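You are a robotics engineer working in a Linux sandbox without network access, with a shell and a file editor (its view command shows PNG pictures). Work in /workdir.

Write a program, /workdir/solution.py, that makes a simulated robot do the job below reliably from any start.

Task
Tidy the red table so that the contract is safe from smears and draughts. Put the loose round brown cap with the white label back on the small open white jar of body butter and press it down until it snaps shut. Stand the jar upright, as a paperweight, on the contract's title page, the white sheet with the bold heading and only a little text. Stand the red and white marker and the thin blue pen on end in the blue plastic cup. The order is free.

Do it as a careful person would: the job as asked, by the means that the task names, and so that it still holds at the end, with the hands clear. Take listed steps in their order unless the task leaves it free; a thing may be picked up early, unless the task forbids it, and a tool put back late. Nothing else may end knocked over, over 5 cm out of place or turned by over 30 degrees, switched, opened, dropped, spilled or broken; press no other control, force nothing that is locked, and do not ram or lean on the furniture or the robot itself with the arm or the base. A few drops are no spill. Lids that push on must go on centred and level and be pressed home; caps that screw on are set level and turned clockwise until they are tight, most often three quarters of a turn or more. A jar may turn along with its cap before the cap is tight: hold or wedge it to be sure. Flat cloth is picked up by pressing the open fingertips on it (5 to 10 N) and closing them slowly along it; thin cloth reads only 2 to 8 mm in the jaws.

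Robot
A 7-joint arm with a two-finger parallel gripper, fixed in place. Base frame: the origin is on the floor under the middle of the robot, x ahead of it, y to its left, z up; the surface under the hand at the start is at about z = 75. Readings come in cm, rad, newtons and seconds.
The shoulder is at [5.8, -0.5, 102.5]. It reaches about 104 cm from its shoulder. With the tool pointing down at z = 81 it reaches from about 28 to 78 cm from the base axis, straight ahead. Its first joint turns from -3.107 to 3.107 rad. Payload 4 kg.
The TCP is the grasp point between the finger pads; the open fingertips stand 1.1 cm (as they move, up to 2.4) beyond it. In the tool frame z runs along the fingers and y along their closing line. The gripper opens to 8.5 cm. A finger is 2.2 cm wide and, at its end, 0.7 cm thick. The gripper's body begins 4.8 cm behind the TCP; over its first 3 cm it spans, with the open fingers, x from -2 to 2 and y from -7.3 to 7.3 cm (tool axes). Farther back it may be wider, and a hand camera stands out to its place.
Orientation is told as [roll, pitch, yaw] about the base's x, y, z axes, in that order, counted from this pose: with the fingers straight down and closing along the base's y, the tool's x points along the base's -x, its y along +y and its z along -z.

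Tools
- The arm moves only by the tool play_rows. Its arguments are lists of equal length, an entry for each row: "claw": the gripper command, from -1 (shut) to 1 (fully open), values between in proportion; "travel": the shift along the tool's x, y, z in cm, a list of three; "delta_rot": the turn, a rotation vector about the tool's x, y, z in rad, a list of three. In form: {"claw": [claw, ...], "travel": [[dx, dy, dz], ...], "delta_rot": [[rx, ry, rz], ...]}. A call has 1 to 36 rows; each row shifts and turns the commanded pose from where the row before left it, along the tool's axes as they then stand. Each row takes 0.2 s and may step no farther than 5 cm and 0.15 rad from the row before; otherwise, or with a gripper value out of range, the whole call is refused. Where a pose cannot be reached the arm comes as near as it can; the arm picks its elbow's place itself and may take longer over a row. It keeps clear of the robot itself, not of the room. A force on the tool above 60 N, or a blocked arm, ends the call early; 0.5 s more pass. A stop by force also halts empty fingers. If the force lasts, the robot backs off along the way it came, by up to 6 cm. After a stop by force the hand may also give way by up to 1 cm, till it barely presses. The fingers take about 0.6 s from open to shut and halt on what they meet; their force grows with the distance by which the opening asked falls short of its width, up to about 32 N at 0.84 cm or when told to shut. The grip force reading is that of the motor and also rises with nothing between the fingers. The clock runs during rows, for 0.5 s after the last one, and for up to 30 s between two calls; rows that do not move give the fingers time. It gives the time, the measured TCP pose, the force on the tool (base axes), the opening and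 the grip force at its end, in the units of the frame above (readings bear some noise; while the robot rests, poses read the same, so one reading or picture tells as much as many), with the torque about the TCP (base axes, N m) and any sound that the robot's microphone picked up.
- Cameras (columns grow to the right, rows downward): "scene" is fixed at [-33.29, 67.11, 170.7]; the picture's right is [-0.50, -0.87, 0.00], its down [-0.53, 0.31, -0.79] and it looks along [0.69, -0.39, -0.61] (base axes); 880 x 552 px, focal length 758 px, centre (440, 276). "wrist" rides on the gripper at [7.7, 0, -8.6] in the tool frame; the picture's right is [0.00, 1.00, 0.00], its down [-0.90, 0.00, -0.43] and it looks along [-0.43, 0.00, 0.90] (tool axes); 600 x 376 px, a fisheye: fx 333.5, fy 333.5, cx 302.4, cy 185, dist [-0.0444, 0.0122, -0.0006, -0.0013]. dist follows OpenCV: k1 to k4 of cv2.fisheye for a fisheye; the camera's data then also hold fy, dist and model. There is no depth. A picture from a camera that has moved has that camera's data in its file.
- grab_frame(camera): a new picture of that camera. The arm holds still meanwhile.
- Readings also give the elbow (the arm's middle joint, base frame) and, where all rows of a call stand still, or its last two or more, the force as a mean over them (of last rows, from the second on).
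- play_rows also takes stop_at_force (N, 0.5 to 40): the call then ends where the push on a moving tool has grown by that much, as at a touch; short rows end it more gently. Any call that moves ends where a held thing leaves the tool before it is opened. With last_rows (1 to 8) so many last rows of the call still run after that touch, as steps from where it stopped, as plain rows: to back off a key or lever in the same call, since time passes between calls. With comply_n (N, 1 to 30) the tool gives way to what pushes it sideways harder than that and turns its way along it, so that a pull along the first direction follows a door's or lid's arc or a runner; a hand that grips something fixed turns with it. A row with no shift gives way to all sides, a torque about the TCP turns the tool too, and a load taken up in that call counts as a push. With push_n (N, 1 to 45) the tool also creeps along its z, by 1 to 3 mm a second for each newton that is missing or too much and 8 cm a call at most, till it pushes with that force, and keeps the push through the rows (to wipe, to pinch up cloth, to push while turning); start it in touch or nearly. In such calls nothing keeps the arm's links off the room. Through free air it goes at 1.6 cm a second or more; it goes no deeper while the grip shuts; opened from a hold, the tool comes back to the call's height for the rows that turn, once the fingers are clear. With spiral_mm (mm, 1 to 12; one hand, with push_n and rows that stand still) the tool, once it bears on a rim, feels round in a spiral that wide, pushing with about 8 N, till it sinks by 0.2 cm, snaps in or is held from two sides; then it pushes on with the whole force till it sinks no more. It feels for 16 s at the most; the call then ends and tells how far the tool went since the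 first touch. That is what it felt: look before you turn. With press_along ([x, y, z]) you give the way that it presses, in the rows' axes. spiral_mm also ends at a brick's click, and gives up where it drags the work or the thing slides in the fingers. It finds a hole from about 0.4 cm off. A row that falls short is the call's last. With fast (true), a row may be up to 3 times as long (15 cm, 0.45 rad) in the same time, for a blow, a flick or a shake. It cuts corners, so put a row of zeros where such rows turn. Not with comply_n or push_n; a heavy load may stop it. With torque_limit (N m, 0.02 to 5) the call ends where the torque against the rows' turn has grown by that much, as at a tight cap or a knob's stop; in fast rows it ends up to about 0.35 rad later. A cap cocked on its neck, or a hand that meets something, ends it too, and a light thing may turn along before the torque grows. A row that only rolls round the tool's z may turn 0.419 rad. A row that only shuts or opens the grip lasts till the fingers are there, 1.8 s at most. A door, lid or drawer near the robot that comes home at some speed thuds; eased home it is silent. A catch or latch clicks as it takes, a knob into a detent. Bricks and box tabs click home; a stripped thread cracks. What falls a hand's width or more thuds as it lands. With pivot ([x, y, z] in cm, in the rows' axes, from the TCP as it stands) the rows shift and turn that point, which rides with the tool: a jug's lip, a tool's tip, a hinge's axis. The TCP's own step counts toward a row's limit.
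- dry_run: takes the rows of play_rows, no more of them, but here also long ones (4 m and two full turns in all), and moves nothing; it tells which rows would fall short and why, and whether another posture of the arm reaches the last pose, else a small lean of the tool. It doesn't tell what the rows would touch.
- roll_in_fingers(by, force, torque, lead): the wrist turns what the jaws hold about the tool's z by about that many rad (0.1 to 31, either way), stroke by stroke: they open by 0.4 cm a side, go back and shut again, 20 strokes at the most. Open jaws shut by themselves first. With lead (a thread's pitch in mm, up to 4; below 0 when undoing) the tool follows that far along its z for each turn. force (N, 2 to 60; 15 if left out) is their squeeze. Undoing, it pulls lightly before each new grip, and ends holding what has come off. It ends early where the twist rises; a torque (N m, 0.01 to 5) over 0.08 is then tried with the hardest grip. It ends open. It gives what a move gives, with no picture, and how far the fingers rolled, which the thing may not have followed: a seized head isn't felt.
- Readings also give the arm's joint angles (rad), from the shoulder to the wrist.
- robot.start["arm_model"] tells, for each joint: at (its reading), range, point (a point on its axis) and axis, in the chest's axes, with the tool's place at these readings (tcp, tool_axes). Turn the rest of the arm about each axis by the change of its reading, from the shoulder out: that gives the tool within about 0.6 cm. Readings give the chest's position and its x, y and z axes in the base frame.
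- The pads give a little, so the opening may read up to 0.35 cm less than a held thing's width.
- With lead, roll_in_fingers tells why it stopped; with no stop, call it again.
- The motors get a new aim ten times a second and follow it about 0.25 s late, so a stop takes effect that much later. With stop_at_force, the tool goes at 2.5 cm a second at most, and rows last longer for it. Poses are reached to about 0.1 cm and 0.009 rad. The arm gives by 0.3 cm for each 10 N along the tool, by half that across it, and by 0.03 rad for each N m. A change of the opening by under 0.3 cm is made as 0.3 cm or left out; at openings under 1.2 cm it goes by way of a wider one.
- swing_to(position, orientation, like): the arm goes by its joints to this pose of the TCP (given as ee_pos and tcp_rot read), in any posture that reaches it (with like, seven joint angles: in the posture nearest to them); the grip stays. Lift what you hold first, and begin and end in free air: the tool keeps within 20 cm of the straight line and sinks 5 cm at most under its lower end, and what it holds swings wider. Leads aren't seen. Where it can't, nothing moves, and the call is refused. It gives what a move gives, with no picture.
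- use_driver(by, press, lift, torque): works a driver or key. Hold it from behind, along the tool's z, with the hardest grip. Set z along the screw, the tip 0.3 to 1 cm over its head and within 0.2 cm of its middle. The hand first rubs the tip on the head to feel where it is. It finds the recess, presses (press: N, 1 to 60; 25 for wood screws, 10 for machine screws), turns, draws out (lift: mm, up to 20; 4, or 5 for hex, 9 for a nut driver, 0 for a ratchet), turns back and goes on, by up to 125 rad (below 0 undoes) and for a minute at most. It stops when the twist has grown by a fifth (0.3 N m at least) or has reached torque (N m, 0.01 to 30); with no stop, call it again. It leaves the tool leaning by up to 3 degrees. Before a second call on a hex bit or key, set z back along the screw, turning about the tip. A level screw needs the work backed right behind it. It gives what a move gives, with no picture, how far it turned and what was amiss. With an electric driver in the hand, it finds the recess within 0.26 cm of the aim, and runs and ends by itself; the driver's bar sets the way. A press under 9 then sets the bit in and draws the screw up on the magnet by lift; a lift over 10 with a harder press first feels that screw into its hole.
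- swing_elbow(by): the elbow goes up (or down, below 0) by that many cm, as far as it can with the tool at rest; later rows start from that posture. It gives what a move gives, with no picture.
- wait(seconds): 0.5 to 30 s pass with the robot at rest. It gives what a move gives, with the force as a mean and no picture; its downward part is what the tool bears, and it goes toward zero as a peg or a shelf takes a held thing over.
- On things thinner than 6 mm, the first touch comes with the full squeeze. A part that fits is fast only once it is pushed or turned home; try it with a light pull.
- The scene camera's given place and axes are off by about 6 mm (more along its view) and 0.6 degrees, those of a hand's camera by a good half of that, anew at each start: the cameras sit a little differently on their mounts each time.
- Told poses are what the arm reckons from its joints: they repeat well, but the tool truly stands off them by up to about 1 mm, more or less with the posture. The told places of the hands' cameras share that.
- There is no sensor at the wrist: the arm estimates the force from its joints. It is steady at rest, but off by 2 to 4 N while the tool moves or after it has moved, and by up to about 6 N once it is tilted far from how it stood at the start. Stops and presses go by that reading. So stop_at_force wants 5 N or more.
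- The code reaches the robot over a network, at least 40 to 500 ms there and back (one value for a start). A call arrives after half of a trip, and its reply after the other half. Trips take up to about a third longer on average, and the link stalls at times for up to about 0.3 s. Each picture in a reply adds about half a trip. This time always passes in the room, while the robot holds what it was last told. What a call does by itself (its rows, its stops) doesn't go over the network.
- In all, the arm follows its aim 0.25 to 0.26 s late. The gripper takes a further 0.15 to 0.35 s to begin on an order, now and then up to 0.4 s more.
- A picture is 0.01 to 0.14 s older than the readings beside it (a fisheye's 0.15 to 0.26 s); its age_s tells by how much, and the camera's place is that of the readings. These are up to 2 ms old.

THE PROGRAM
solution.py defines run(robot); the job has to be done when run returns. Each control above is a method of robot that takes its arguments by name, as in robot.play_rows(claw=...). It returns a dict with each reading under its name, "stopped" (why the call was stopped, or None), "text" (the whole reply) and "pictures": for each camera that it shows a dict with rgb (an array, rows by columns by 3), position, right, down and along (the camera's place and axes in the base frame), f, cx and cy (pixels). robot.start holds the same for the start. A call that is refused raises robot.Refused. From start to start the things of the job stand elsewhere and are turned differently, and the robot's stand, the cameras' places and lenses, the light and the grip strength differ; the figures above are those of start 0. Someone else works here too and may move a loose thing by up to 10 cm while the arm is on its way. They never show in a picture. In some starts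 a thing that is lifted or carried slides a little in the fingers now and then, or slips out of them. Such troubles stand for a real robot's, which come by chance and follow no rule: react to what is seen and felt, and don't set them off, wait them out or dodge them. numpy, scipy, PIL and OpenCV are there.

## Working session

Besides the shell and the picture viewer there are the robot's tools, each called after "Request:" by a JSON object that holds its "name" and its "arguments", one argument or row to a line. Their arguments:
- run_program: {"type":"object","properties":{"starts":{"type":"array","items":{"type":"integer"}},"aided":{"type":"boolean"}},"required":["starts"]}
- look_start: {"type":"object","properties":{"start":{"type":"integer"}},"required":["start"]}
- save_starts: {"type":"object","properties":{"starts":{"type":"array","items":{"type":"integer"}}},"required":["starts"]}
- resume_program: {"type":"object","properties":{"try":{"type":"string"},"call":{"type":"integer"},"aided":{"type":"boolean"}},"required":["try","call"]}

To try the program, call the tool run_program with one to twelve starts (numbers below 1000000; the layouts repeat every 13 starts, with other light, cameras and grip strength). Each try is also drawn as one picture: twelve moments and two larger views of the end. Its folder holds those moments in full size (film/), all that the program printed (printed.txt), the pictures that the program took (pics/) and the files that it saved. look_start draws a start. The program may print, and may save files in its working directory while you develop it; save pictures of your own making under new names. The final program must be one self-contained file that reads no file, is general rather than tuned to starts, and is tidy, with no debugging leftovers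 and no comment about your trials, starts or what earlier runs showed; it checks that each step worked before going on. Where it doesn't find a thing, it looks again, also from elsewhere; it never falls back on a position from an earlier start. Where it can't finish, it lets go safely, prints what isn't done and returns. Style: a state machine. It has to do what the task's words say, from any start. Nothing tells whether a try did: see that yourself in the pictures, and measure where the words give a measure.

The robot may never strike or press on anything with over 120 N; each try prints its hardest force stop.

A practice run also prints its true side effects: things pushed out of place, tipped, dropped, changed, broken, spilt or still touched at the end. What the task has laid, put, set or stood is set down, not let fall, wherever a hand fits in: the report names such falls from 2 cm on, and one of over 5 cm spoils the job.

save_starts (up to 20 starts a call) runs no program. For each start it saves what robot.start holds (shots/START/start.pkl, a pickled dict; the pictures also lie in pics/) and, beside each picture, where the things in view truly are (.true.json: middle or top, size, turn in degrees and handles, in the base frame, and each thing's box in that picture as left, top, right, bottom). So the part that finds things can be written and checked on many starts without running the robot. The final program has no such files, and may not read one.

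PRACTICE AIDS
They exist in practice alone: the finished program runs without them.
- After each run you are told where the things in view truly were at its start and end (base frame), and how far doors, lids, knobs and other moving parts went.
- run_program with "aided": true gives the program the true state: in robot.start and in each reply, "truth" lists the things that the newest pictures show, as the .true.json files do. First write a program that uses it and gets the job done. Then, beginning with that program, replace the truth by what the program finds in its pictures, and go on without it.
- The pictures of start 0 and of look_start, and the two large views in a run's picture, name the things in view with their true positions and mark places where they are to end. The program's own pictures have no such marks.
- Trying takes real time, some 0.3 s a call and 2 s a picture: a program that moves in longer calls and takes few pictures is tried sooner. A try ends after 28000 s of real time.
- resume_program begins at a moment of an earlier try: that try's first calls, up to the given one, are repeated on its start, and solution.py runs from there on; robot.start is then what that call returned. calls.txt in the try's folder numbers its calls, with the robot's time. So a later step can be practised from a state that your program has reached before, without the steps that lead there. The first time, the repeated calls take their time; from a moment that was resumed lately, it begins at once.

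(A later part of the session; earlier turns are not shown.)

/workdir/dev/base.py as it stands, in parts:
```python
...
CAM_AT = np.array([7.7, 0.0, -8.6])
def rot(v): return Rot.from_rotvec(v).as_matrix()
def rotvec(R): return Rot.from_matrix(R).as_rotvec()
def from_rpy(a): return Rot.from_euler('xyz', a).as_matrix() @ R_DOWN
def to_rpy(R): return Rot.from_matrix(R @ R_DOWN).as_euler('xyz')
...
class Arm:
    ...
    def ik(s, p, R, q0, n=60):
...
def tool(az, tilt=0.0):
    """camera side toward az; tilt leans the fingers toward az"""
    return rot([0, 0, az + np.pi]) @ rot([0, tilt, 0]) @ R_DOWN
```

View /tmp/w.png

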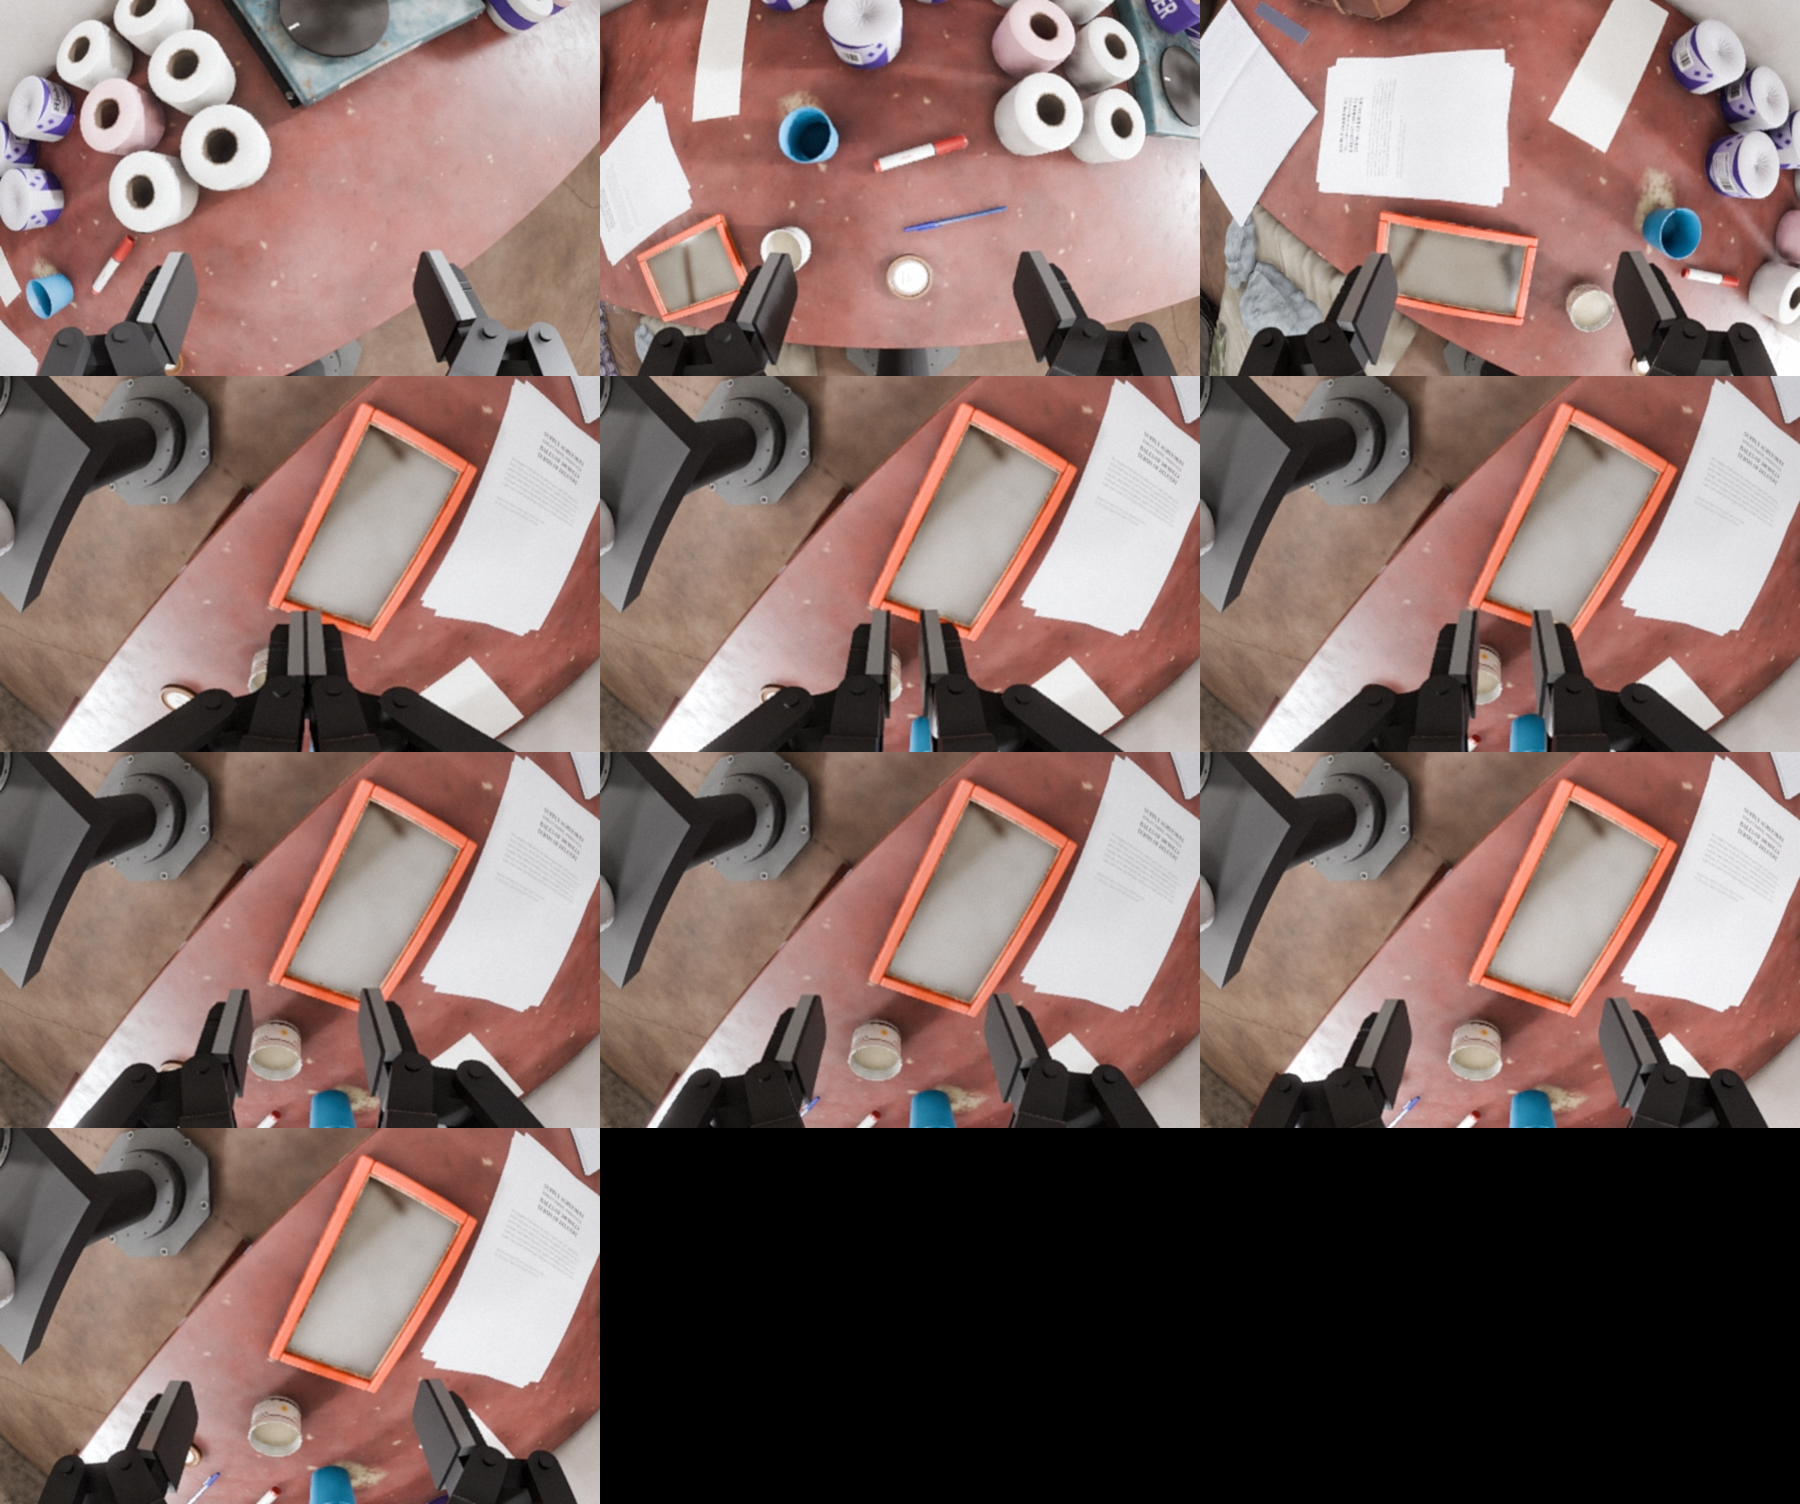

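View /tmp/s.png

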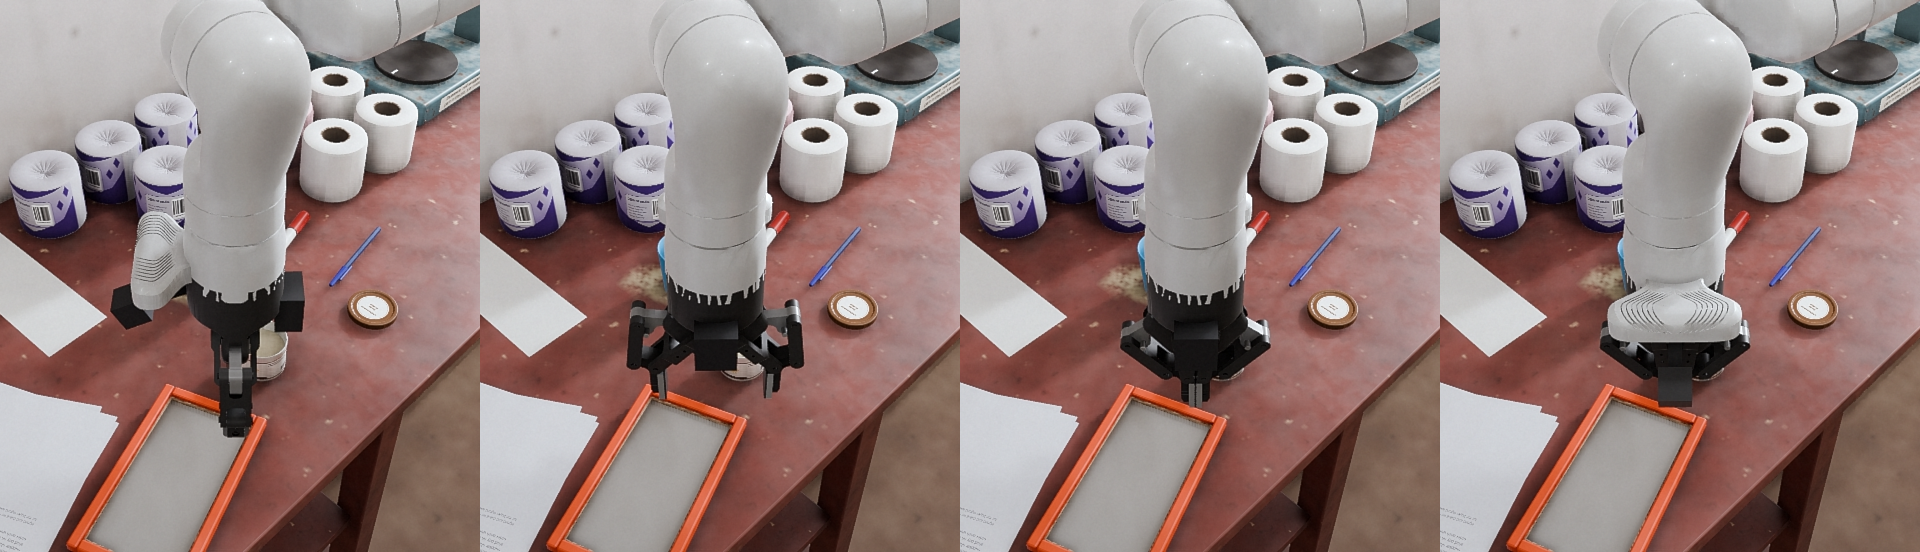

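```bash
cd /workdir && cat >> dev/base.py <<'EOF'

class Bot:
    def __init__(s, robot):
        s.robot = robot; s.arm = Arm(robot.start); s.claw = 1.0; s.truth = {}
        s.take(robot.start)
    def take(s, r):
        s.last = r
        for t in r.get('truth', []) or []:
            if isinstance(t, dict): s.truth[t['name']] = t
        if 'ee_pos' in r:
            s.p = np.array(r['ee_pos']); s.R = from_rpy(r['tcp_rot']); s.q = np.array(r['joint angles'])
            s.w = r['gripper_width']; s.F = np.array(r['wrist_force'])
        return r
    def say(s, tag):
        r = s.last
        extra = [l for l in r['text'].split('\n') if l.split(':')[0] not in ('clock','ee_pos','tcp_rot','wrist_force','moment','gripper_width','grasp_force','joint angles','elbow','chest position','chest axes','joints allow a turn about the tool\'s z of','truth')]
        print(tag, r.get('clock'), r.get('ee_pos'), r.get('tcp_rot'), 'F', r.get('wrist_force'), 'M', r.get('moment'), 'w', r.get('gripper_width'), r.get('grasp_force'), r['stopped'], extra)
    def swing(s, p, R, q0=None):
        p = np.array(p, float); az = np.arctan2(p[1], p[0] - 6)
        q = s.arm.ik(p, R, q0 if q0 is not None else [-az, .4, 0, 1.3, 0, 1.3, 0])
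        kw = {} if q is None else dict(like=q.tolist())
        return s.take(s.robot.swing_to(position=p.tolist(), orientation=to_rpy(R).tolist(), **kw))
    def move(s, p, R=None, step=3.0, hold=0, **kw):
        R = s.R if R is None else R; p = np.array(p, float)
        w = rotvec(s.R.T @ R); d = p - s.p
        n = max(1, int(np.ceil(max(np.linalg.norm(d) / step, np.linalg.norm(w) / .12))))
        tr = [((s.R @ rot(w * k / n)).T @ d / n).tolist() for k in range(n)] + [[0, 0, 0]] * hold
        return s.take(s.robot.play_rows(claw=[s.claw] * (n + hold), travel=tr, delta_rot=[(w / n).tolist()] * n + [[0, 0, 0]] * hold, **kw))
    def grip(s, width, n=3):
        s.claw = float(np.clip(width / 4.265 - 1, -1, 1))
        return s.still(n)
    def still(s, n=3, **kw):
        return s.take(s.robot.play_rows(claw=[s.claw] * n, travel=[[0, 0, 0]] * n, delta_rot=[[0, 0, 0]] * n, **kw))
    def shot(s, cam='wrist'):
        return s.take(s.robot.grab_frame(camera=cam))['pictures'][cam]
EOF
cat dev/base.py > solution.py && cat >> solution.py <<'EOF'

def run(robot):
    np.set_printoptions(precision=3, suppress=True)
    b = Bot(robot)
    print(type(robot.start['truth']), str(robot.start['truth'])[:300])
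    sc = robot.start['pictures']['scene']
    c = sc['position'] + sc['along'] * 55
    z = sc['down']
    for x, w in ((-sc['right'], 8.5), (sc['along'], 8.5), (sc['along'], 3)):
        R = np.array([x, np.cross(z, x), z]).T
        R = Rot.from_matrix(R).as_matrix()
        try:
            b.swing(c + z * 8, R); b.grip(w); b.say('pose'); b.shot('scene')
        except robot.Refused as e: print(e)
    R = tool(0)
    b.swing([48, -18, 90], R)
    for w in (0, 2, 4, 6.4, 7.2, 8.5):
        b.grip(w); b.move([48, -18, 78.3], R); b.move([48, -18, 75.5], R, step=.2, stop_at_force=5); b.say(f'touch {w}')
        b.still(); b.say('  rest')
        b.move([48, -18, 79], R)
    cap = np.array(b.truth['jar cap']['centre']); jar = np.array(b.truth['body butter jar']['centre'])
    b.move([48, -18, 88], R); b.move([*cap[:2], 88], R); b.shot(); b.move([*cap[:2], 80], R); b.shot()
    b.move([*cap[:2], 76.75], R, step=.5, stop_at_force=6); b.say('down'); b.shot()
    b.grip(0); b.say('gripped'); b.shot()
    b.move([*cap[:2], 84], R); b.say('lifted'); b.shot(); print(b.truth['jar cap'])
    b.move([*jar[:2], 84], R); b.say('over'); b.shot(); print(b.truth['jar cap'])
    b.move([*jar[:2], 79.5], R, step=.15, stop_at_force=6); b.say('touch'); b.shot(); print(b.truth['jar cap'])
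    for f in (10, 20, 30):
        b.still(8, push_n=f); b.say(f'push {f}'); b.shot(); print(b.truth['jar cap'], b.truth.get('body butter jar'))
    b.grip(8.5); b.say('open'); b.move([*jar[:2], 88], R); b.shot(); b.shot('scene'); print(b.truth['jar cap'], b.truth.get('body butter jar'))
    b.grip(0); b.move([*jar[:2], 83.5], R); b.move([*jar[:2], 81], R, step=.15, stop_at_force=6); b.say('touch top')
    b.still(8, push_n=40); b.say('push 40')
    b.move([*jar[:2], 88], R); b.grip(8.5); b.shot(); print(b.truth['jar cap'], b.truth.get('body butter jar'))
    b.move([*jar[:2], 79.5], R, step=.5, stop_at_force=6); b.grip(0); b.say('jar gripped'); b.shot()
    b.move([*jar[:2], 86], R, step=1, hold=3); b.say('jar up'); b.shot(); b.shot('scene'); print(b.truth['jar cap'], b.truth.get('body butter jar'))
    t = np.array(b.truth['title contract sheet']['centre']) - [2, 3, 0]
    b.move([*t[:2], 86], R); b.say('over'); b.shot()
    b.move([*t[:2], 79], R, step=.2, stop_at_force=6); b.say('down'); b.grip(8.5); b.move([*t[:2], 92], R); b.shot(); b.shot('scene')
EOF
```

```text
(no output)
```

Request:
{"name": "run_program", "arguments": {
  "starts": [13],
  "aided": true
}}

```text
start 13: the program ran to its end; ended at 138 s after 85 calls; force stops 0; side effects: none; picture: runs/003_start13/film.png
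truly, at the start (base frame, cm): body butter jar middle [51.4, 16.7, 77.5], turned 169.0 degrees; title contract sheet middle [60.2, 53.5, 75.1], its own corners [[57.9, 35.5, 75.1], [76.4, 45.3, 75.1], [62.5, 71.5, 75.1], [44.0, 61.7, 75.0]], 100% lying open; marker pen middle [65.0, -2.8, 75.9], turned -74.0 degrees; cup blue top [67.1, 12.2, 75.9], turned -47.0 degrees; pen middle [55.5, -7.9, 75.4], turned 101.0 degrees; plain toilet roll middle [70.0, -19.0, 79.9], turned -150.0 degrees; plain toilet roll middle [69.0, -31.0, 79.9], turned 0.0 degrees; jar cap middle [47.0, -1.0, 75.5], turned 0.0 degrees; plain toilet roll middle [82.0, -19.5, 79.9], turned -80.0 degrees; plain toilet roll middle [81.0, -32.0, 79.9], turned 70.0 degrees; plastic cup middle [67.1, 12.2, 78.8], turned -47.0 degrees; wrapped toilet roll middle [83.0, 5.0, 79.9], turned -15.0 degrees
truly, at the end (base frame, cm): body butter jar middle [58.6, 50.4, 77.5], turned 169.0 degrees; title contract sheet middle [60.2, 53.5, 75.1], its own corners [[57.9, 35.5, 75.1], [76.4, 45.3, 75.1], [62.5, 71.5, 75.1], [44.0, 61.7, 75.0]], 100% lying open; jar cap middle [58.6, 50.4, 79.9], turned 0.0 degrees; middle contract sheet middle [60.6, 53.7, 75.1], its own corners [[57.0, 35.9, 75.1], [76.2, 44.4, 75.1], [64.2, 71.5, 75.0], [45.0, 63.0, 75.0]], 100% lying open; last contract sheet middle [61.2, 54.0, 75.0], its own corners [[60.5, 35.8, 75.1], [78.1, 47.3, 75.0], [61.9, 72.2, 75.0], [44.3, 60.7, 75.0]], 100% lying open; mirror middle [45.8, 36.8, 76.1], turned 22.0 degrees; tissue strip middle [87.0, 31.5, 75.0], its own corners [[72.2, 26.1, 75.0], [102.2, 27.1, 75.0], [101.8, 36.9, 75.0], [71.8, 35.9, 75.0]], 100% lying open; plastic cup middle [67.1, 12.2, 78.8], turned -47.0 degrees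; rucksack middle [83.5, 80.6, 96.7], turned 4.0 degrees; ruler middle [65.2, 91.0, 75.1], turned -4.0 degrees
t': 0, 'foot_top_z': [75.0, 79.9]}
open 99.9 [51.55, 16.76, 81.07] [0.002, 0.008, 3.14] F [0.4, 1.3, 1.8] M [-0.33, -0.22, 0.05] w 8.48 0.1 None ['mean force: [0.49, 1.29, 2.11]']
{'name': 'jar cap', 'centre': [51.6, 16.8, 79.8], 'size': [7.2, 7.2, 1.0], 'yaw': 0.0, 'tilt': 0, 'foot_top_z': [79.3, 80.3]} {'name': 'body butter jar', 'centre': [51.6, 16.8, 77.5], 'size': [6.4, 6.4, 4.9], 'yaw': 169.0, 'tilt': 0, 'foot_top_z': [75.0, 79.9]}
touch top 107.4 [51.42, 16.75, 82.69] [0.002, -0.004, 3.141] F [0.3, 0.3, 3.0] M [-0.12, -0.12, -0.06] w 0.0 30.6 stopped in row 9: the force on the tool changed by as much as was asked; the commanded pose now lies on the row's line, as far along as the tool got ["stopped in row 9: the force on the tool changed by as much as was asked; the commanded pose now lies on the row's line, as far along as the tool got"]
push 40 109.6 [51.47, 16.77, 82.61] [-0.005, 0.005, 3.141] F [-9.3, -3.1, 41.4] M [-0.17, 0.18, -0.11] w 0.0 30.5 None ['mean force: [-7.54, -2.62, 32.84]']
{'name': 'jar cap', 'centre': [51.6, 16.8, 79.8], 'size': [7.2, 7.2, 1.0], 'yaw': 0.0, 'tilt': 0, 'foot_top_z': [79.3, 80.3]} {'name': 'body butter jar', 'centre': [51.6, 16.8, 77.5], 'size': [6.4, 6.4, 4.9], 'yaw': 169.0, 'tilt': 0, 'foot_top_z': [75.0, 79.9]}
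jar gripped 118.5 [51.46, 16.71, 79.51] [0.0, 0.001, 3.14] F [0.1, 2.1, 5.2] M [-0.34, 0.03, 0.04] w 7.16 41.0 None ['mean force: [0.16, 2.13, 4.44]']
jar up 121.5 [51.4, 16.66, 85.96] [0.0, 0.001, 3.14] F [0.5, 1.0, 0.1] M [-0.21, -0.1, 0.02] w 7.16 40.6 None ['mean force: [0.34, 0.9, 0.24]']
{'name': 'jar cap', 'centre': [51.6, 16.7, 86.3], 'size': [7.2, 7.2, 1.0], 'yaw': 0.0, 'tilt': 0, 'foot_top_z': [85.8, 86.7]} {'name': 'body butter jar', 'centre': [51.6, 16.7, 83.9], 'size': [6.4, 6.4, 4.9], 'yaw': 169.0, 'tilt': 0, 'foot_top_z': [81.4, 86.3]}
over 125.8 [58.02, 50.04, 85.93] [-0.005, -0.002, 3.14] F [-0.6, 2.3, 0.7] M [-0.26, -0.27, 0.02] w 7.16 40.2 None ['out of reach, approached as far as the arm can: row 12 (row 12: joint 4 at its end (1 is at the shoulder); short by 0.5 cm and 0.0 rad)']
down 133.9 [58.38, 50.5, 79.62] [0.002, 0.003, 3.14] F [0.0, 0.6, 2.4] M [-0.21, -0.13, -0.07] w 7.16 40.5 stopped in row 35: the force on the tool changed by as much as was asked; the commanded pose now lies on the row's line, as far along as the tool got ["stopped in row 35: the force on the tool changed by as much as was asked; the commanded pose now lies on the row's line, as far along as the tool got"]
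```

```bash
cd /workdir/runs/003_start13; cut -c1-330 printed.txt | head -42; cat > /workdir/dev/mont.py <<'EOF'
import sys, glob, numpy as np, cv2
from PIL import Image
def mont(files, out, cols=3, crop=None, scale=1):
    ims=[]
    for f in files:
        a=np.array(Image.open(f).convert('RGB'))
        if crop: a=a[crop[1]:crop[3],crop[0]:crop[2]]
        a=cv2.resize(a,None,fx=scale,fy=scale,interpolation=cv2.INTER_CUBIC if scale>1 else cv2.INTER_AREA)
        cv2.putText(a,f.split('/')[-1][:-4],(4,14),0,.5,(0,255,0),1); ims.append(a)
    while len(ims)%cols: ims.append(ims[0]*0)
    Image.fromarray(np.vstack([np.hstack(ims[i:i+cols]) for i in range(0,len(ims),cols)])).save(out)
if __name__=='__main__':
    mont(sys.argv[4:], sys.argv[1], int(sys.argv[2]), scale=float(sys.argv[3]))
EOF
python3 -c "
import sys; sys.path.insert(0,'/workdir/dev')
from mont import *
mont(sorted(glob.glob('pics/*wrist.png'))[1:13],'/tmp/w.png')
mont(sorted(glob.glob('pics/*scene.png'))[1:4],'/tmp/s.png',3,(240,50,640,500),1.5)
"
```

```text
<class 'list'> [{'name': 'body butter jar', 'centre': [51.4, 16.7, 77.5], 'size': [6.4, 6.4, 4.9], 'yaw': 169.0, 'tilt': 0, 'foot_top_z': [75.0, 79.9]}, {'name': 'title contract sheet', 'centre': [60.2, 53.5, 75.1], 'corners': [[62.5, 71.5, 75.1], [44.0, 61.7, 75.0], [57.9, 35.5, 75.1], [76.4, 45.3, 75.1]], 'top_z
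pose 9.3 [32.51, 39.9, 108.57] [-0.773, 0.003, -2.342] F [-0.9, 0.0, 2.4] M [-0.3, -0.43, -0.07] w 8.53 0.1 None ['mean force: [-0.88, -0.04, 2.36]']
pose 15.7 [32.5, 39.91, 108.55] [-0.002, -0.773, 2.372] F [-1.9, 0.6, 2.0] M [-0.08, -0.5, 0.0] w 8.53 0.0 None ['mean force: [-1.88, 0.61, 1.94]']
pose 18.7 [32.5, 39.91, 108.55] [-0.002, -0.773, 2.372] F [-1.8, 0.6, 2.0] M [-0.1, -0.5, 0.01] w 3.05 0.0 None ['mean force: [-1.86, 0.6, 1.98]']
touch 0 30.9 [47.99, -18.05, 77.38] [0.002, 0.0, 3.138] F [0.0, 1.0, 2.3] M [-0.32, -0.08, 0.18] w 0.0 29.6 stopped in row 8: the force on the tool changed by as much as was asked; the commanded pose now lies on the row's line, as far along as the tool got ["stopped in row 8: the force on the tool changed by as much as was asked
  rest 32.1 [48.0, -18.05, 77.38] [0.002, 0.0, 3.138] F [0.1, 1.1, 1.7] M [-0.32, -0.08, 0.17] w 0.0 29.7 None ['mean force: [0.02, 1.03, 1.75]']
touch 2 37.6 [48.04, -18.03, 77.4] [0.002, -0.001, 3.138] F [-0.3, -0.3, 2.7] M [-0.01, 0.01, -0.04] w 2.0 0.1 stopped in row 6: the force on the tool changed by as much as was asked; the commanded pose now lies on the row's line, as far along as the tool got ["stopped in row 6: the force on the tool changed by as much as was as
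  rest 38.9 [48.04, -18.03, 77.4] [0.002, -0.001, 3.138] F [-0.4, -0.2, 2.3] M [-0.02, 0.02, -0.05] w 2.0 0.1 None ['mean force: [-0.33, -0.28, 2.38]']
touch 4 45.0 [48.02, -18.04, 77.25] [0.002, -0.002, 3.138] F [0.2, 1.6, 1.2] M [-0.3, -0.1, 0.02] w 4.0 0.2 stopped in row 8: the force on the tool changed by as much as was asked; the commanded pose now lies on the row's line, as far along as the tool got ["stopped in row 8: the force on the tool changed by as much as was asked
  rest 46.2 [48.04, -18.05, 77.25] [0.002, 0.0, 3.138] F [0.5, 1.6, 0.8] M [-0.29, -0.09, 0.02] w 4.0 0.4 None ['mean force: [0.44, 1.67, 0.83]']
touch 6.4 52.7 [48.03, -18.0, 76.83] [-0.003, 0.003, 3.138] F [1.1, 0.0, 2.2] M [-0.16, 0.12, 0.1] w 6.4 0.5 stopped in row 10: the force on the tool changed by as much as was asked; the commanded pose now lies on the row's line, as far along as the tool got ["stopped in row 10: the force on the tool changed by as much as was as
  rest 54.0 [48.02, -18.01, 76.84] [-0.003, 0.003, 3.138] F [1.0, -0.1, 1.9] M [-0.16, 0.12, 0.11] w 6.4 0.1 None ['mean force: [0.99, -0.11, 1.97]']
touch 7.2 60.5 [48.07, -18.07, 76.56] [-0.003, 0.004, -3.14] F [-1.1, 1.5, 2.6] M [-0.38, -0.16, -0.06] w 7.21 0.1 stopped in row 12: the force on the tool changed by as much as was asked; the commanded pose now lies on the row's line, as far along as the tool got ["stopped in row 12: the force on the tool changed by as much as 
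  rest 61.7 [48.07, -18.07, 76.57] [-0.003, 0.004, -3.14] F [-1.1, 1.2, 2.4] M [-0.37, -0.17, -0.04] w 7.21 0.3 None ['mean force: [-1.11, 1.3, 2.39]']
touch 8.5 68.4 [48.04, -18.04, 76.08] [0.0, -0.004, -3.14] F [0.0, 0.4, 3.3] M [0.02, 0.02, -0.11] w 8.53 0.5 stopped in row 13: the force on the tool changed by as much as was asked; the commanded pose now lies on the row's line, as far along as the tool got ["stopped in row 13: the force on the tool changed by as much as was a
  rest 69.7 [48.04, -18.04, 76.09] [0.002, -0.004, -3.14] F [-0.1, 0.4, 3.0] M [-0.01, 0.03, -0.1] w 8.53 0.2 None ['mean force: [-0.07, 0.37, 3.09]']
down 78.2 [47.04, -1.03, 76.79] [-0.005, 0.002, -3.14] F [-0.4, 0.1, 2.9] M [-0.1, -0.21, 0.2] w 8.48 0.1 None []
gripped 80.6 [47.03, -1.02, 76.79] [0.0, -0.002, -3.141] F [-1.7, 0.4, 3.3] M [-0.16, -0.37, 0.2] w 7.21 40.8 None ['mean force: [-1.41, 0.32, 3.29]']
lifted 82.2 [46.97, -1.0, 83.98] [-0.002, 0.002, -3.142] F [-0.1, -2.0, 2.8] M [0.27, -0.07, -0.07] w 7.21 41.3 None []
{'name': 'jar cap', 'centre': [46.9, -1.0, 82.7], 'size': [7.2, 7.2, 1.0], 'yaw': 0.0, 'tilt': 0, 'foot_top_z': [82.2, 83.2]}
over 84.5 [51.41, 16.75, 83.9] [0.0, 0.002, -3.142] F [-0.7, 1.7, 1.4] M [-0.22, -0.21, 0.09] w 7.21 40.9 None []
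{'name': 'jar cap', 'centre': [51.4, 16.7, 82.6], 'size': [7.2, 7.2, 1.0], 'yaw': 0.0, 'tilt': 0, 'foot_top_z': [82.1, 83.1]}
touch 89.7 [51.39, 16.69, 81.24] [0.0, 0.002, -3.142] F [1.0, 0.3, 4.4] M [-0.17, -0.02, 0.06] w 7.21 41.0 stopped in row 21: the force on the tool changed by as much as was asked; the commanded pose now lies on the row's line, as far along as the tool got ["stopped in row 21: the force on the tool changed by as much as was aske
{'name': 'jar cap', 'centre': [51.4, 16.7, 80.0], 'size': [7.2, 7.2, 1.0], 'yaw': 0.0, 'tilt': 0, 'foot_top_z': [79.4, 80.5]}
push 10 92.3 [51.45, 16.71, 81.21] [0.0, 0.002, -3.142] F [0.3, 0.1, 9.6] M [-0.22, 0.04, 0.06] w 7.21 41.0 None ['mean force: [0.17, -0.01, 9.11]']
{'name': 'jar cap', 'centre': [51.4, 16.7, 79.9], 'size': [7.2, 7.2, 1.0], 'yaw': 0.0, 'tilt': 0, 'foot_top_z': [79.4, 80.4]} {'name': 'body butter jar', 'centre': [51.4, 16.7, 77.5], 'size': [6.4, 6.4, 4.9], 'yaw': 169.0, 'tilt': 0, 'foot_top_z': [75.0, 79.9]}
push 20 94.8 [51.47, 16.73, 81.11] [0.002, 0.004, 3.141] F [-3.5, -0.6, 18.8] M [-0.38, 0.0, 0.1] w 7.21 41.0 None ['mean force: [-3.17, -0.42, 18.39]', 'heard: snap']
{'name': 'jar cap', 'centre': [51.5, 16.7, 79.8], 'size': [7.2, 7.2, 1.0], 'yaw': 0.0, 'tilt': 0, 'foot_top_z': [79.3, 80.3]} {'name': 'body butter jar', 'centre': [51.5, 16.7, 77.4], 'size': [6.4, 6.4, 4.9], 'yaw': 169.0, 'tilt': 0, 'foot_top_z': [75.0, 79.9]}
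push 30 97.4 [51.51, 16.74, 81.11] [0.0, 0.008, 3.142] F [-5.7, -0.8, 29.5] M [-0.46, 0.04, 0.08] w 7.21 40.7 None ['mean force: [-5.65, -0.76, 28.69]']
{'name': 'jar cap', 'centre': [51.5, 16.7, 79.8], 'size': [7.2, 7.2, 1.0], 'yaw': 0.0, 'tilt': 0, 'foot_top_z': [79.3, 80.3]} {'name': 'body butter jar', 'centre': [51.5, 16.7, 77.4], 'size': [6.4, 6.4, 4.9], 'yaw': 169.0, 'tilt': 0, 'foot_top_z': [75.0, 79.9]}
open 99.9 [51.55, 16.76, 81.07] [0.002, 0.008, 3.14] F [0.4, 1.3, 1.8] M [-0.33, -0.22, 0.05] w 8.48 0.1 None ['mean force: [0.49, 1.29, 2.11]']
{'name': 'jar cap', 'centre': [51.6, 16.8, 79.8], 'size': [7.2, 7.2, 1.0], 'yaw': 0.0, 'tilt': 0, 'foot_top_z': [79.3, 80.3]} {'name': 'body butter jar', 'centre': [51.6, 16.8, 77.5], 'size': [6.4, 6.4, 4.9], 'yaw': 169.0, 'tilt': 0, 'foot_top_z': [75.0, 79.9]}
touch top 107.4 [51.42, 16.75, 82.69] [0.002, -0.004, 3.141] F [0.3, 0.3, 3.0] M [-0.12, -0.12, -0.06] w 0.0 30.6 stopped in row 9: the force on the tool changed by as much as was asked; the commanded pose now lies on the row's line, as far along as the tool got ["stopped in row 9: the force on the tool changed by as much as was
push 40 109.6 [51.47, 16.77, 82.61] [-0.005, 0.005, 3.141] F [-9.3, -3.1, 41.4] M [-0.17, 0.18, -0.11] w 0.0 30.5 None ['mean force: [-7.54, -2.62, 32.84]']
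{'name': 'jar cap', 'centre': [51.6, 16.8, 79.8], 'size': [7.2, 7.2, 1.0], 'yaw': 0.0, 'tilt': 0, 'foot_top_z': [79.3, 80.3]} {'name': 'body butter jar', 'centre': [51.6, 16.8, 77.5], 'size': [6.4, 6.4, 4.9], 'yaw': 169.0, 'tilt': 0, 'foot_top_z': [75.0, 79.9]}
jar gripped 118.5 [51.46, 16.71, 79.51] [0.0, 0.001, 3.14] F [0.1, 2.1, 5.2] M [-0.34, 0.03, 0.04] w 7.16 41.0 None ['mean force: [0.16, 2.13, 4.44]']
jar up 121.5 [51.4, 16.66, 85.96] [0.0, 0.001, 3.14] F [0.5, 1.0, 0.1] M [-0.21, -0.1, 0.02] w 7.16 40.6 None ['mean force: [0.34, 0.9, 0.24]']
{'name': 'jar cap', 'centre': [51.6, 16.7, 86.3], 'size': [7.2, 7.2, 1.0], 'yaw': 0.0, 'tilt': 0, 'foot_top_z': [85.8, 86.7]} {'name': 'body butter jar', 'centre': [51.6, 16.7, 83.9], 'size': [6.4, 6.4, 4.9], 'yaw': 169.0, 'tilt': 0, 'foot_top_z': [81.4, 86.3]}
over 125.8 [58.02, 50.04, 85.93] [-0.005, -0.002, 3.14] F [-0.6, 2.3, 0.7] M [-0.26, -0.27, 0.02] w 7.16 40.2 None ['out of reach, approached as far as the arm can: row 12 (row 12: joint 4 at its end (1 is at the shoulder); short by 0.5 cm and 0.0 rad)']
down 133.9 [58.38, 50.5, 79.62] [0.002, 0.003, 3.14] F [0.0, 0.6, 2.4] M [-0.21, -0.13, -0.07] w 7.16 40.5 stopped in row 35: the force on the tool changed by as much as was asked; the commanded pose now lies on the row's line, as far along as the tool got ["stopped in row 35: the force on the tool changed by as much as was aske
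```

View /tmp/w.png

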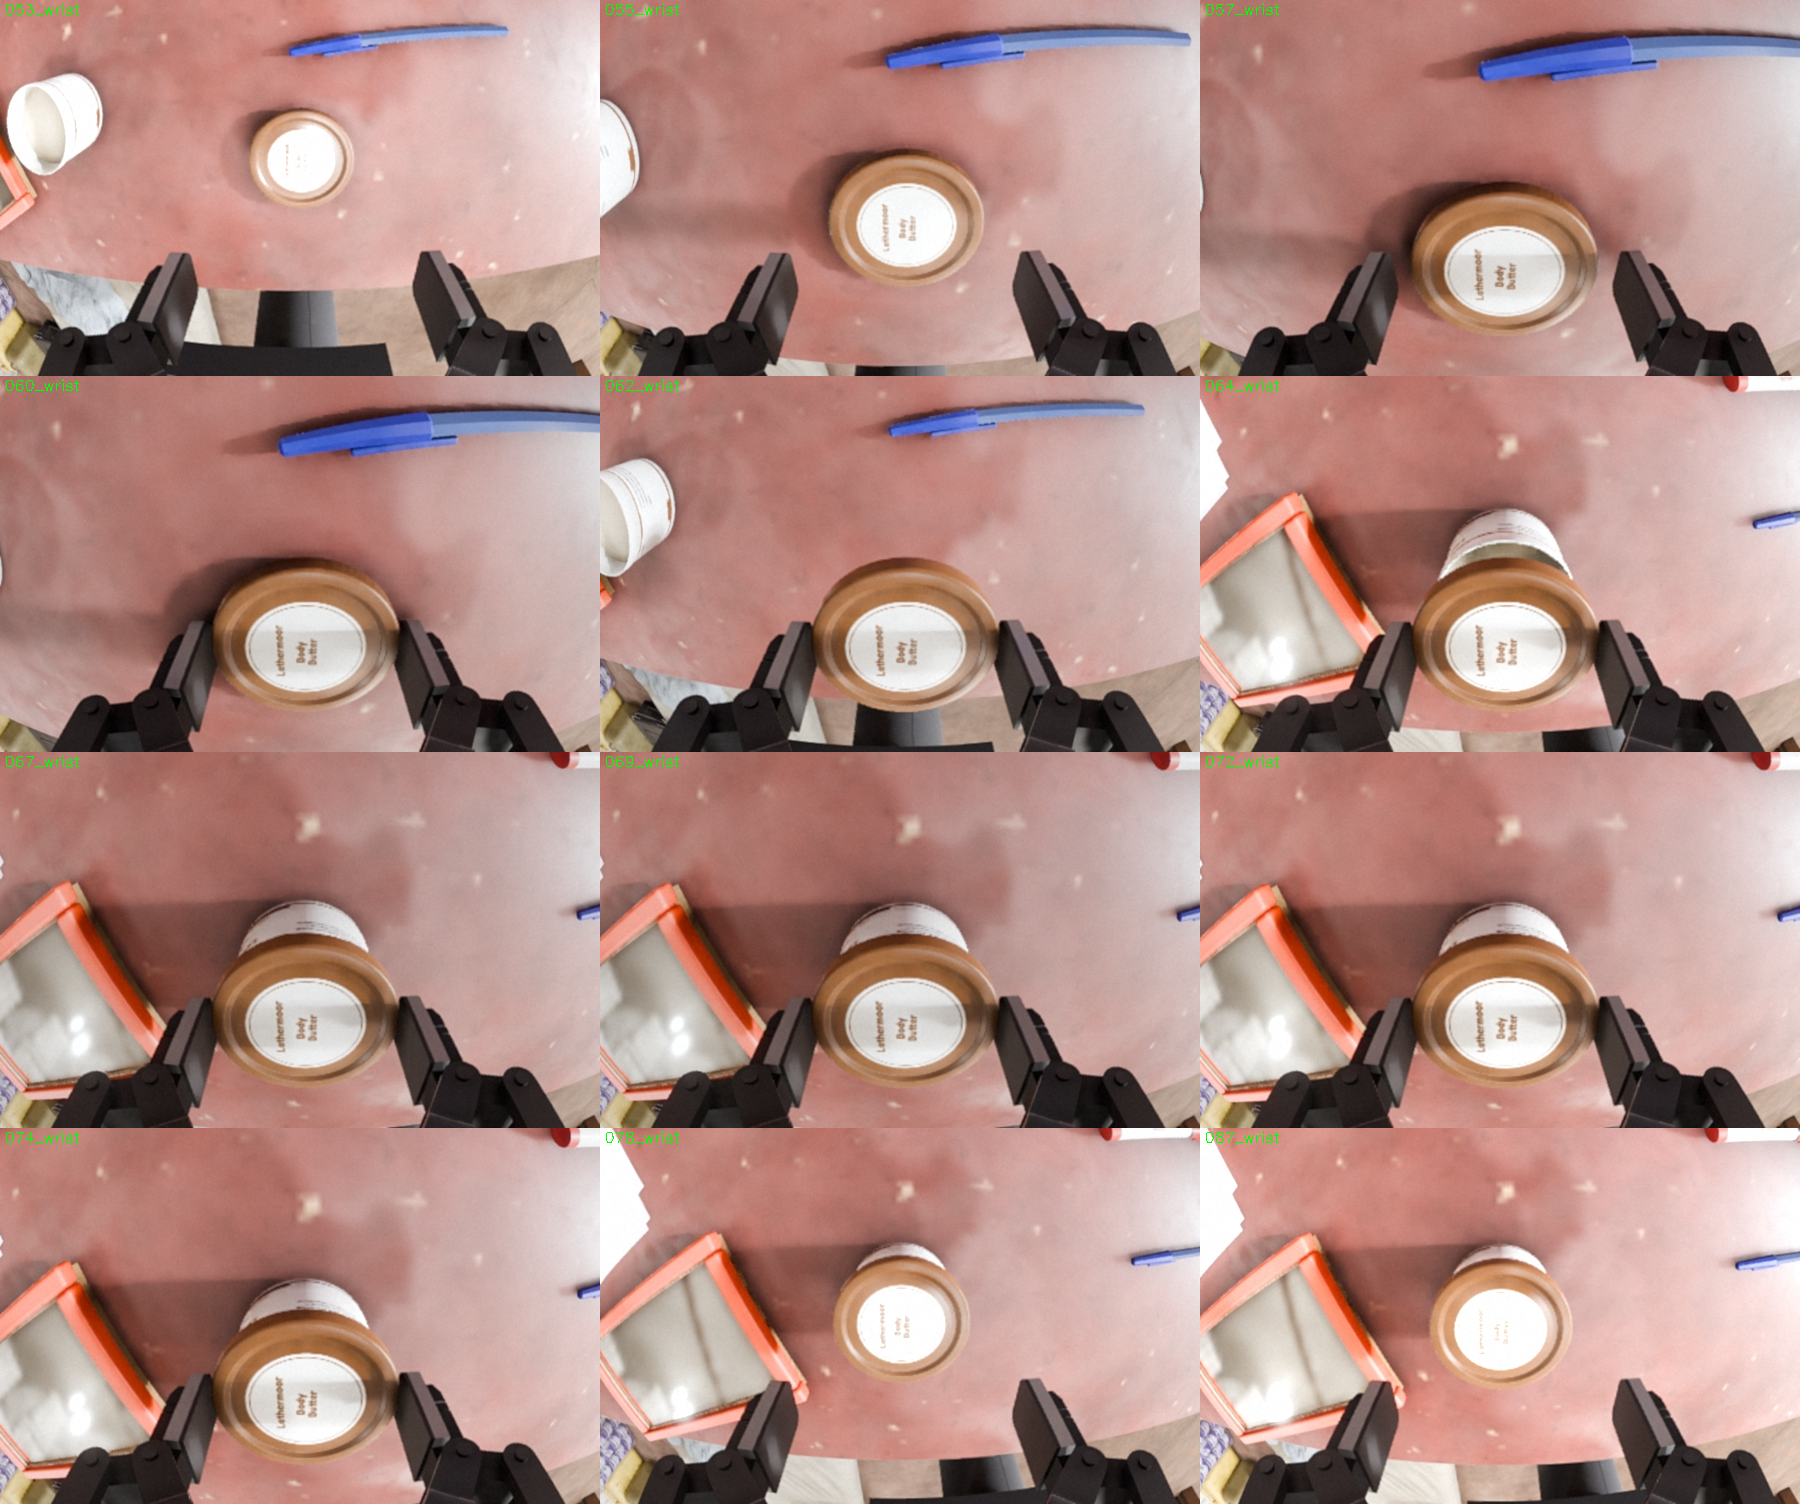

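View /tmp/s.png

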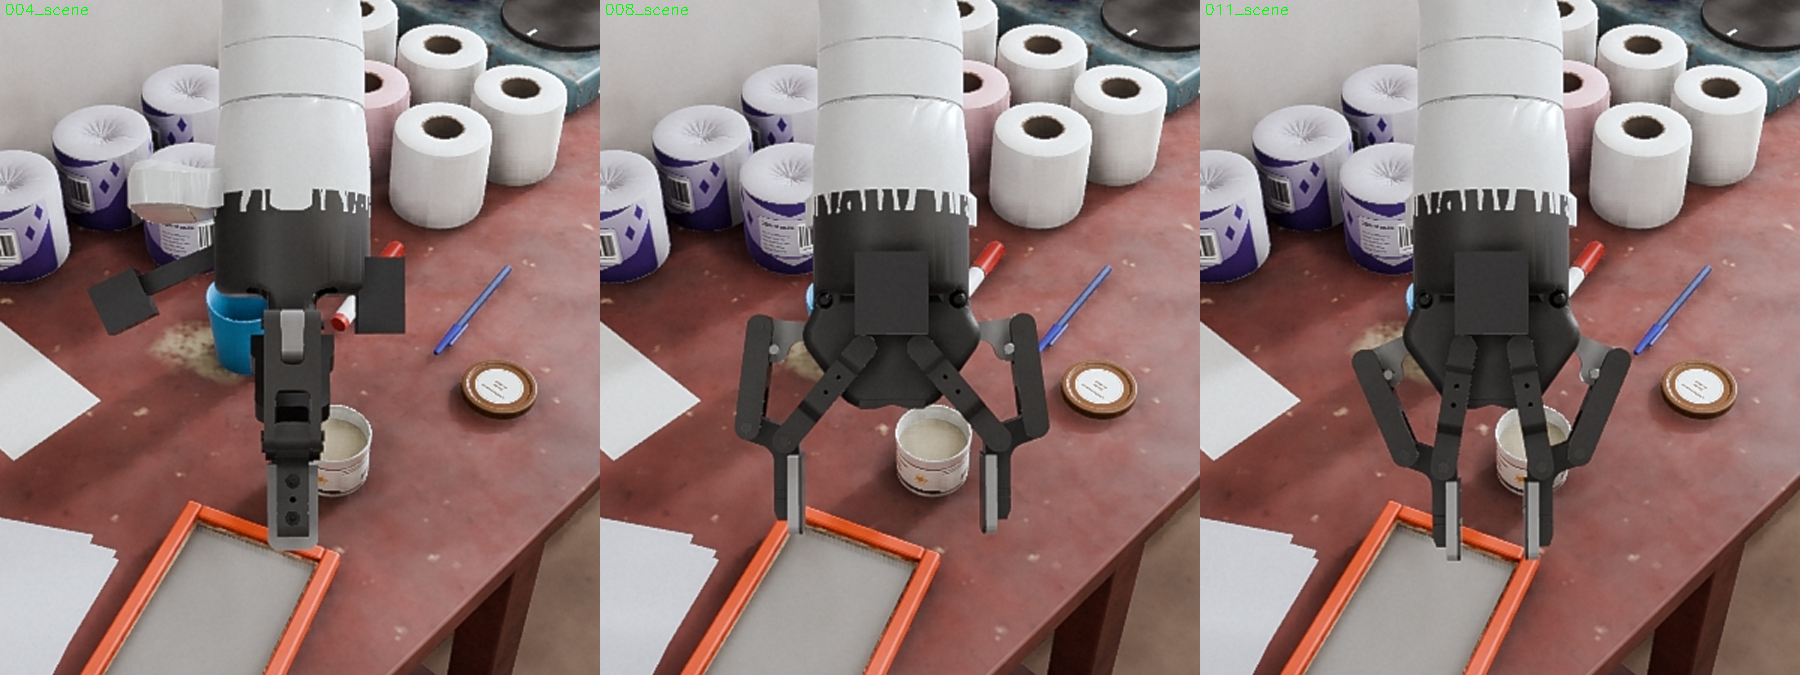

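```bash
cd /workdir && cat dev/base.py > solution.py && cat >> solution.py <<'EOF'

import pickle
def run(robot):
    np.set_printoptions(precision=3, suppress=True)
    b = Bot(robot); log = []
    def shot(tag):
        pic = b.shot()
        log.append(dict(tag=tag, pic=pic, p=b.p, R=b.R, q=b.q, w=b.w, truth=dict(b.truth)))
    def view(tag, cam, R):
        try:
            b.swing(np.array(cam) - R @ CAM_AT, R); shot(tag)
        except robot.Refused as e: print(tag, e)
    if b.p[2] < 108: b.move([*b.p[:2], 108])
    for r, z, t, az in [(46,124,.44,-42),(46,124,.44,0),(46,124,.44,42),(76,122,.44,36),(76,122,.44,3),(76,122,.44,-30)]:
        a = np.radians(az)
        view('survey', [r*np.cos(a), r*np.sin(a), z], tool(a, t))
    for a in (-1.5, 1.5):
        view('cal', np.array([50, -5, 104]) + 7.7*np.array([np.cos(a), np.sin(a), 0]), tool(a, 0))
    for n in ('pen', 'jar cap', 'marker pen', 'body butter jar', 'plastic cup', 'title contract sheet'):
        if n not in b.truth: print('no', n); continue
        c = np.array(b.truth[n]['centre']); a = np.arctan2(c[1], c[0]-6)
        far = np.hypot(c[0]-6, c[1]) > 40
        view(n, [c[0]+(0 if far else 8), c[1], 103 if n[0] != 't' else 110], tool(a, .44 if far else 0))
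    pickle.dump(log, open('log.pkl', 'wb'))
EOF
```

```text
(no output)
```

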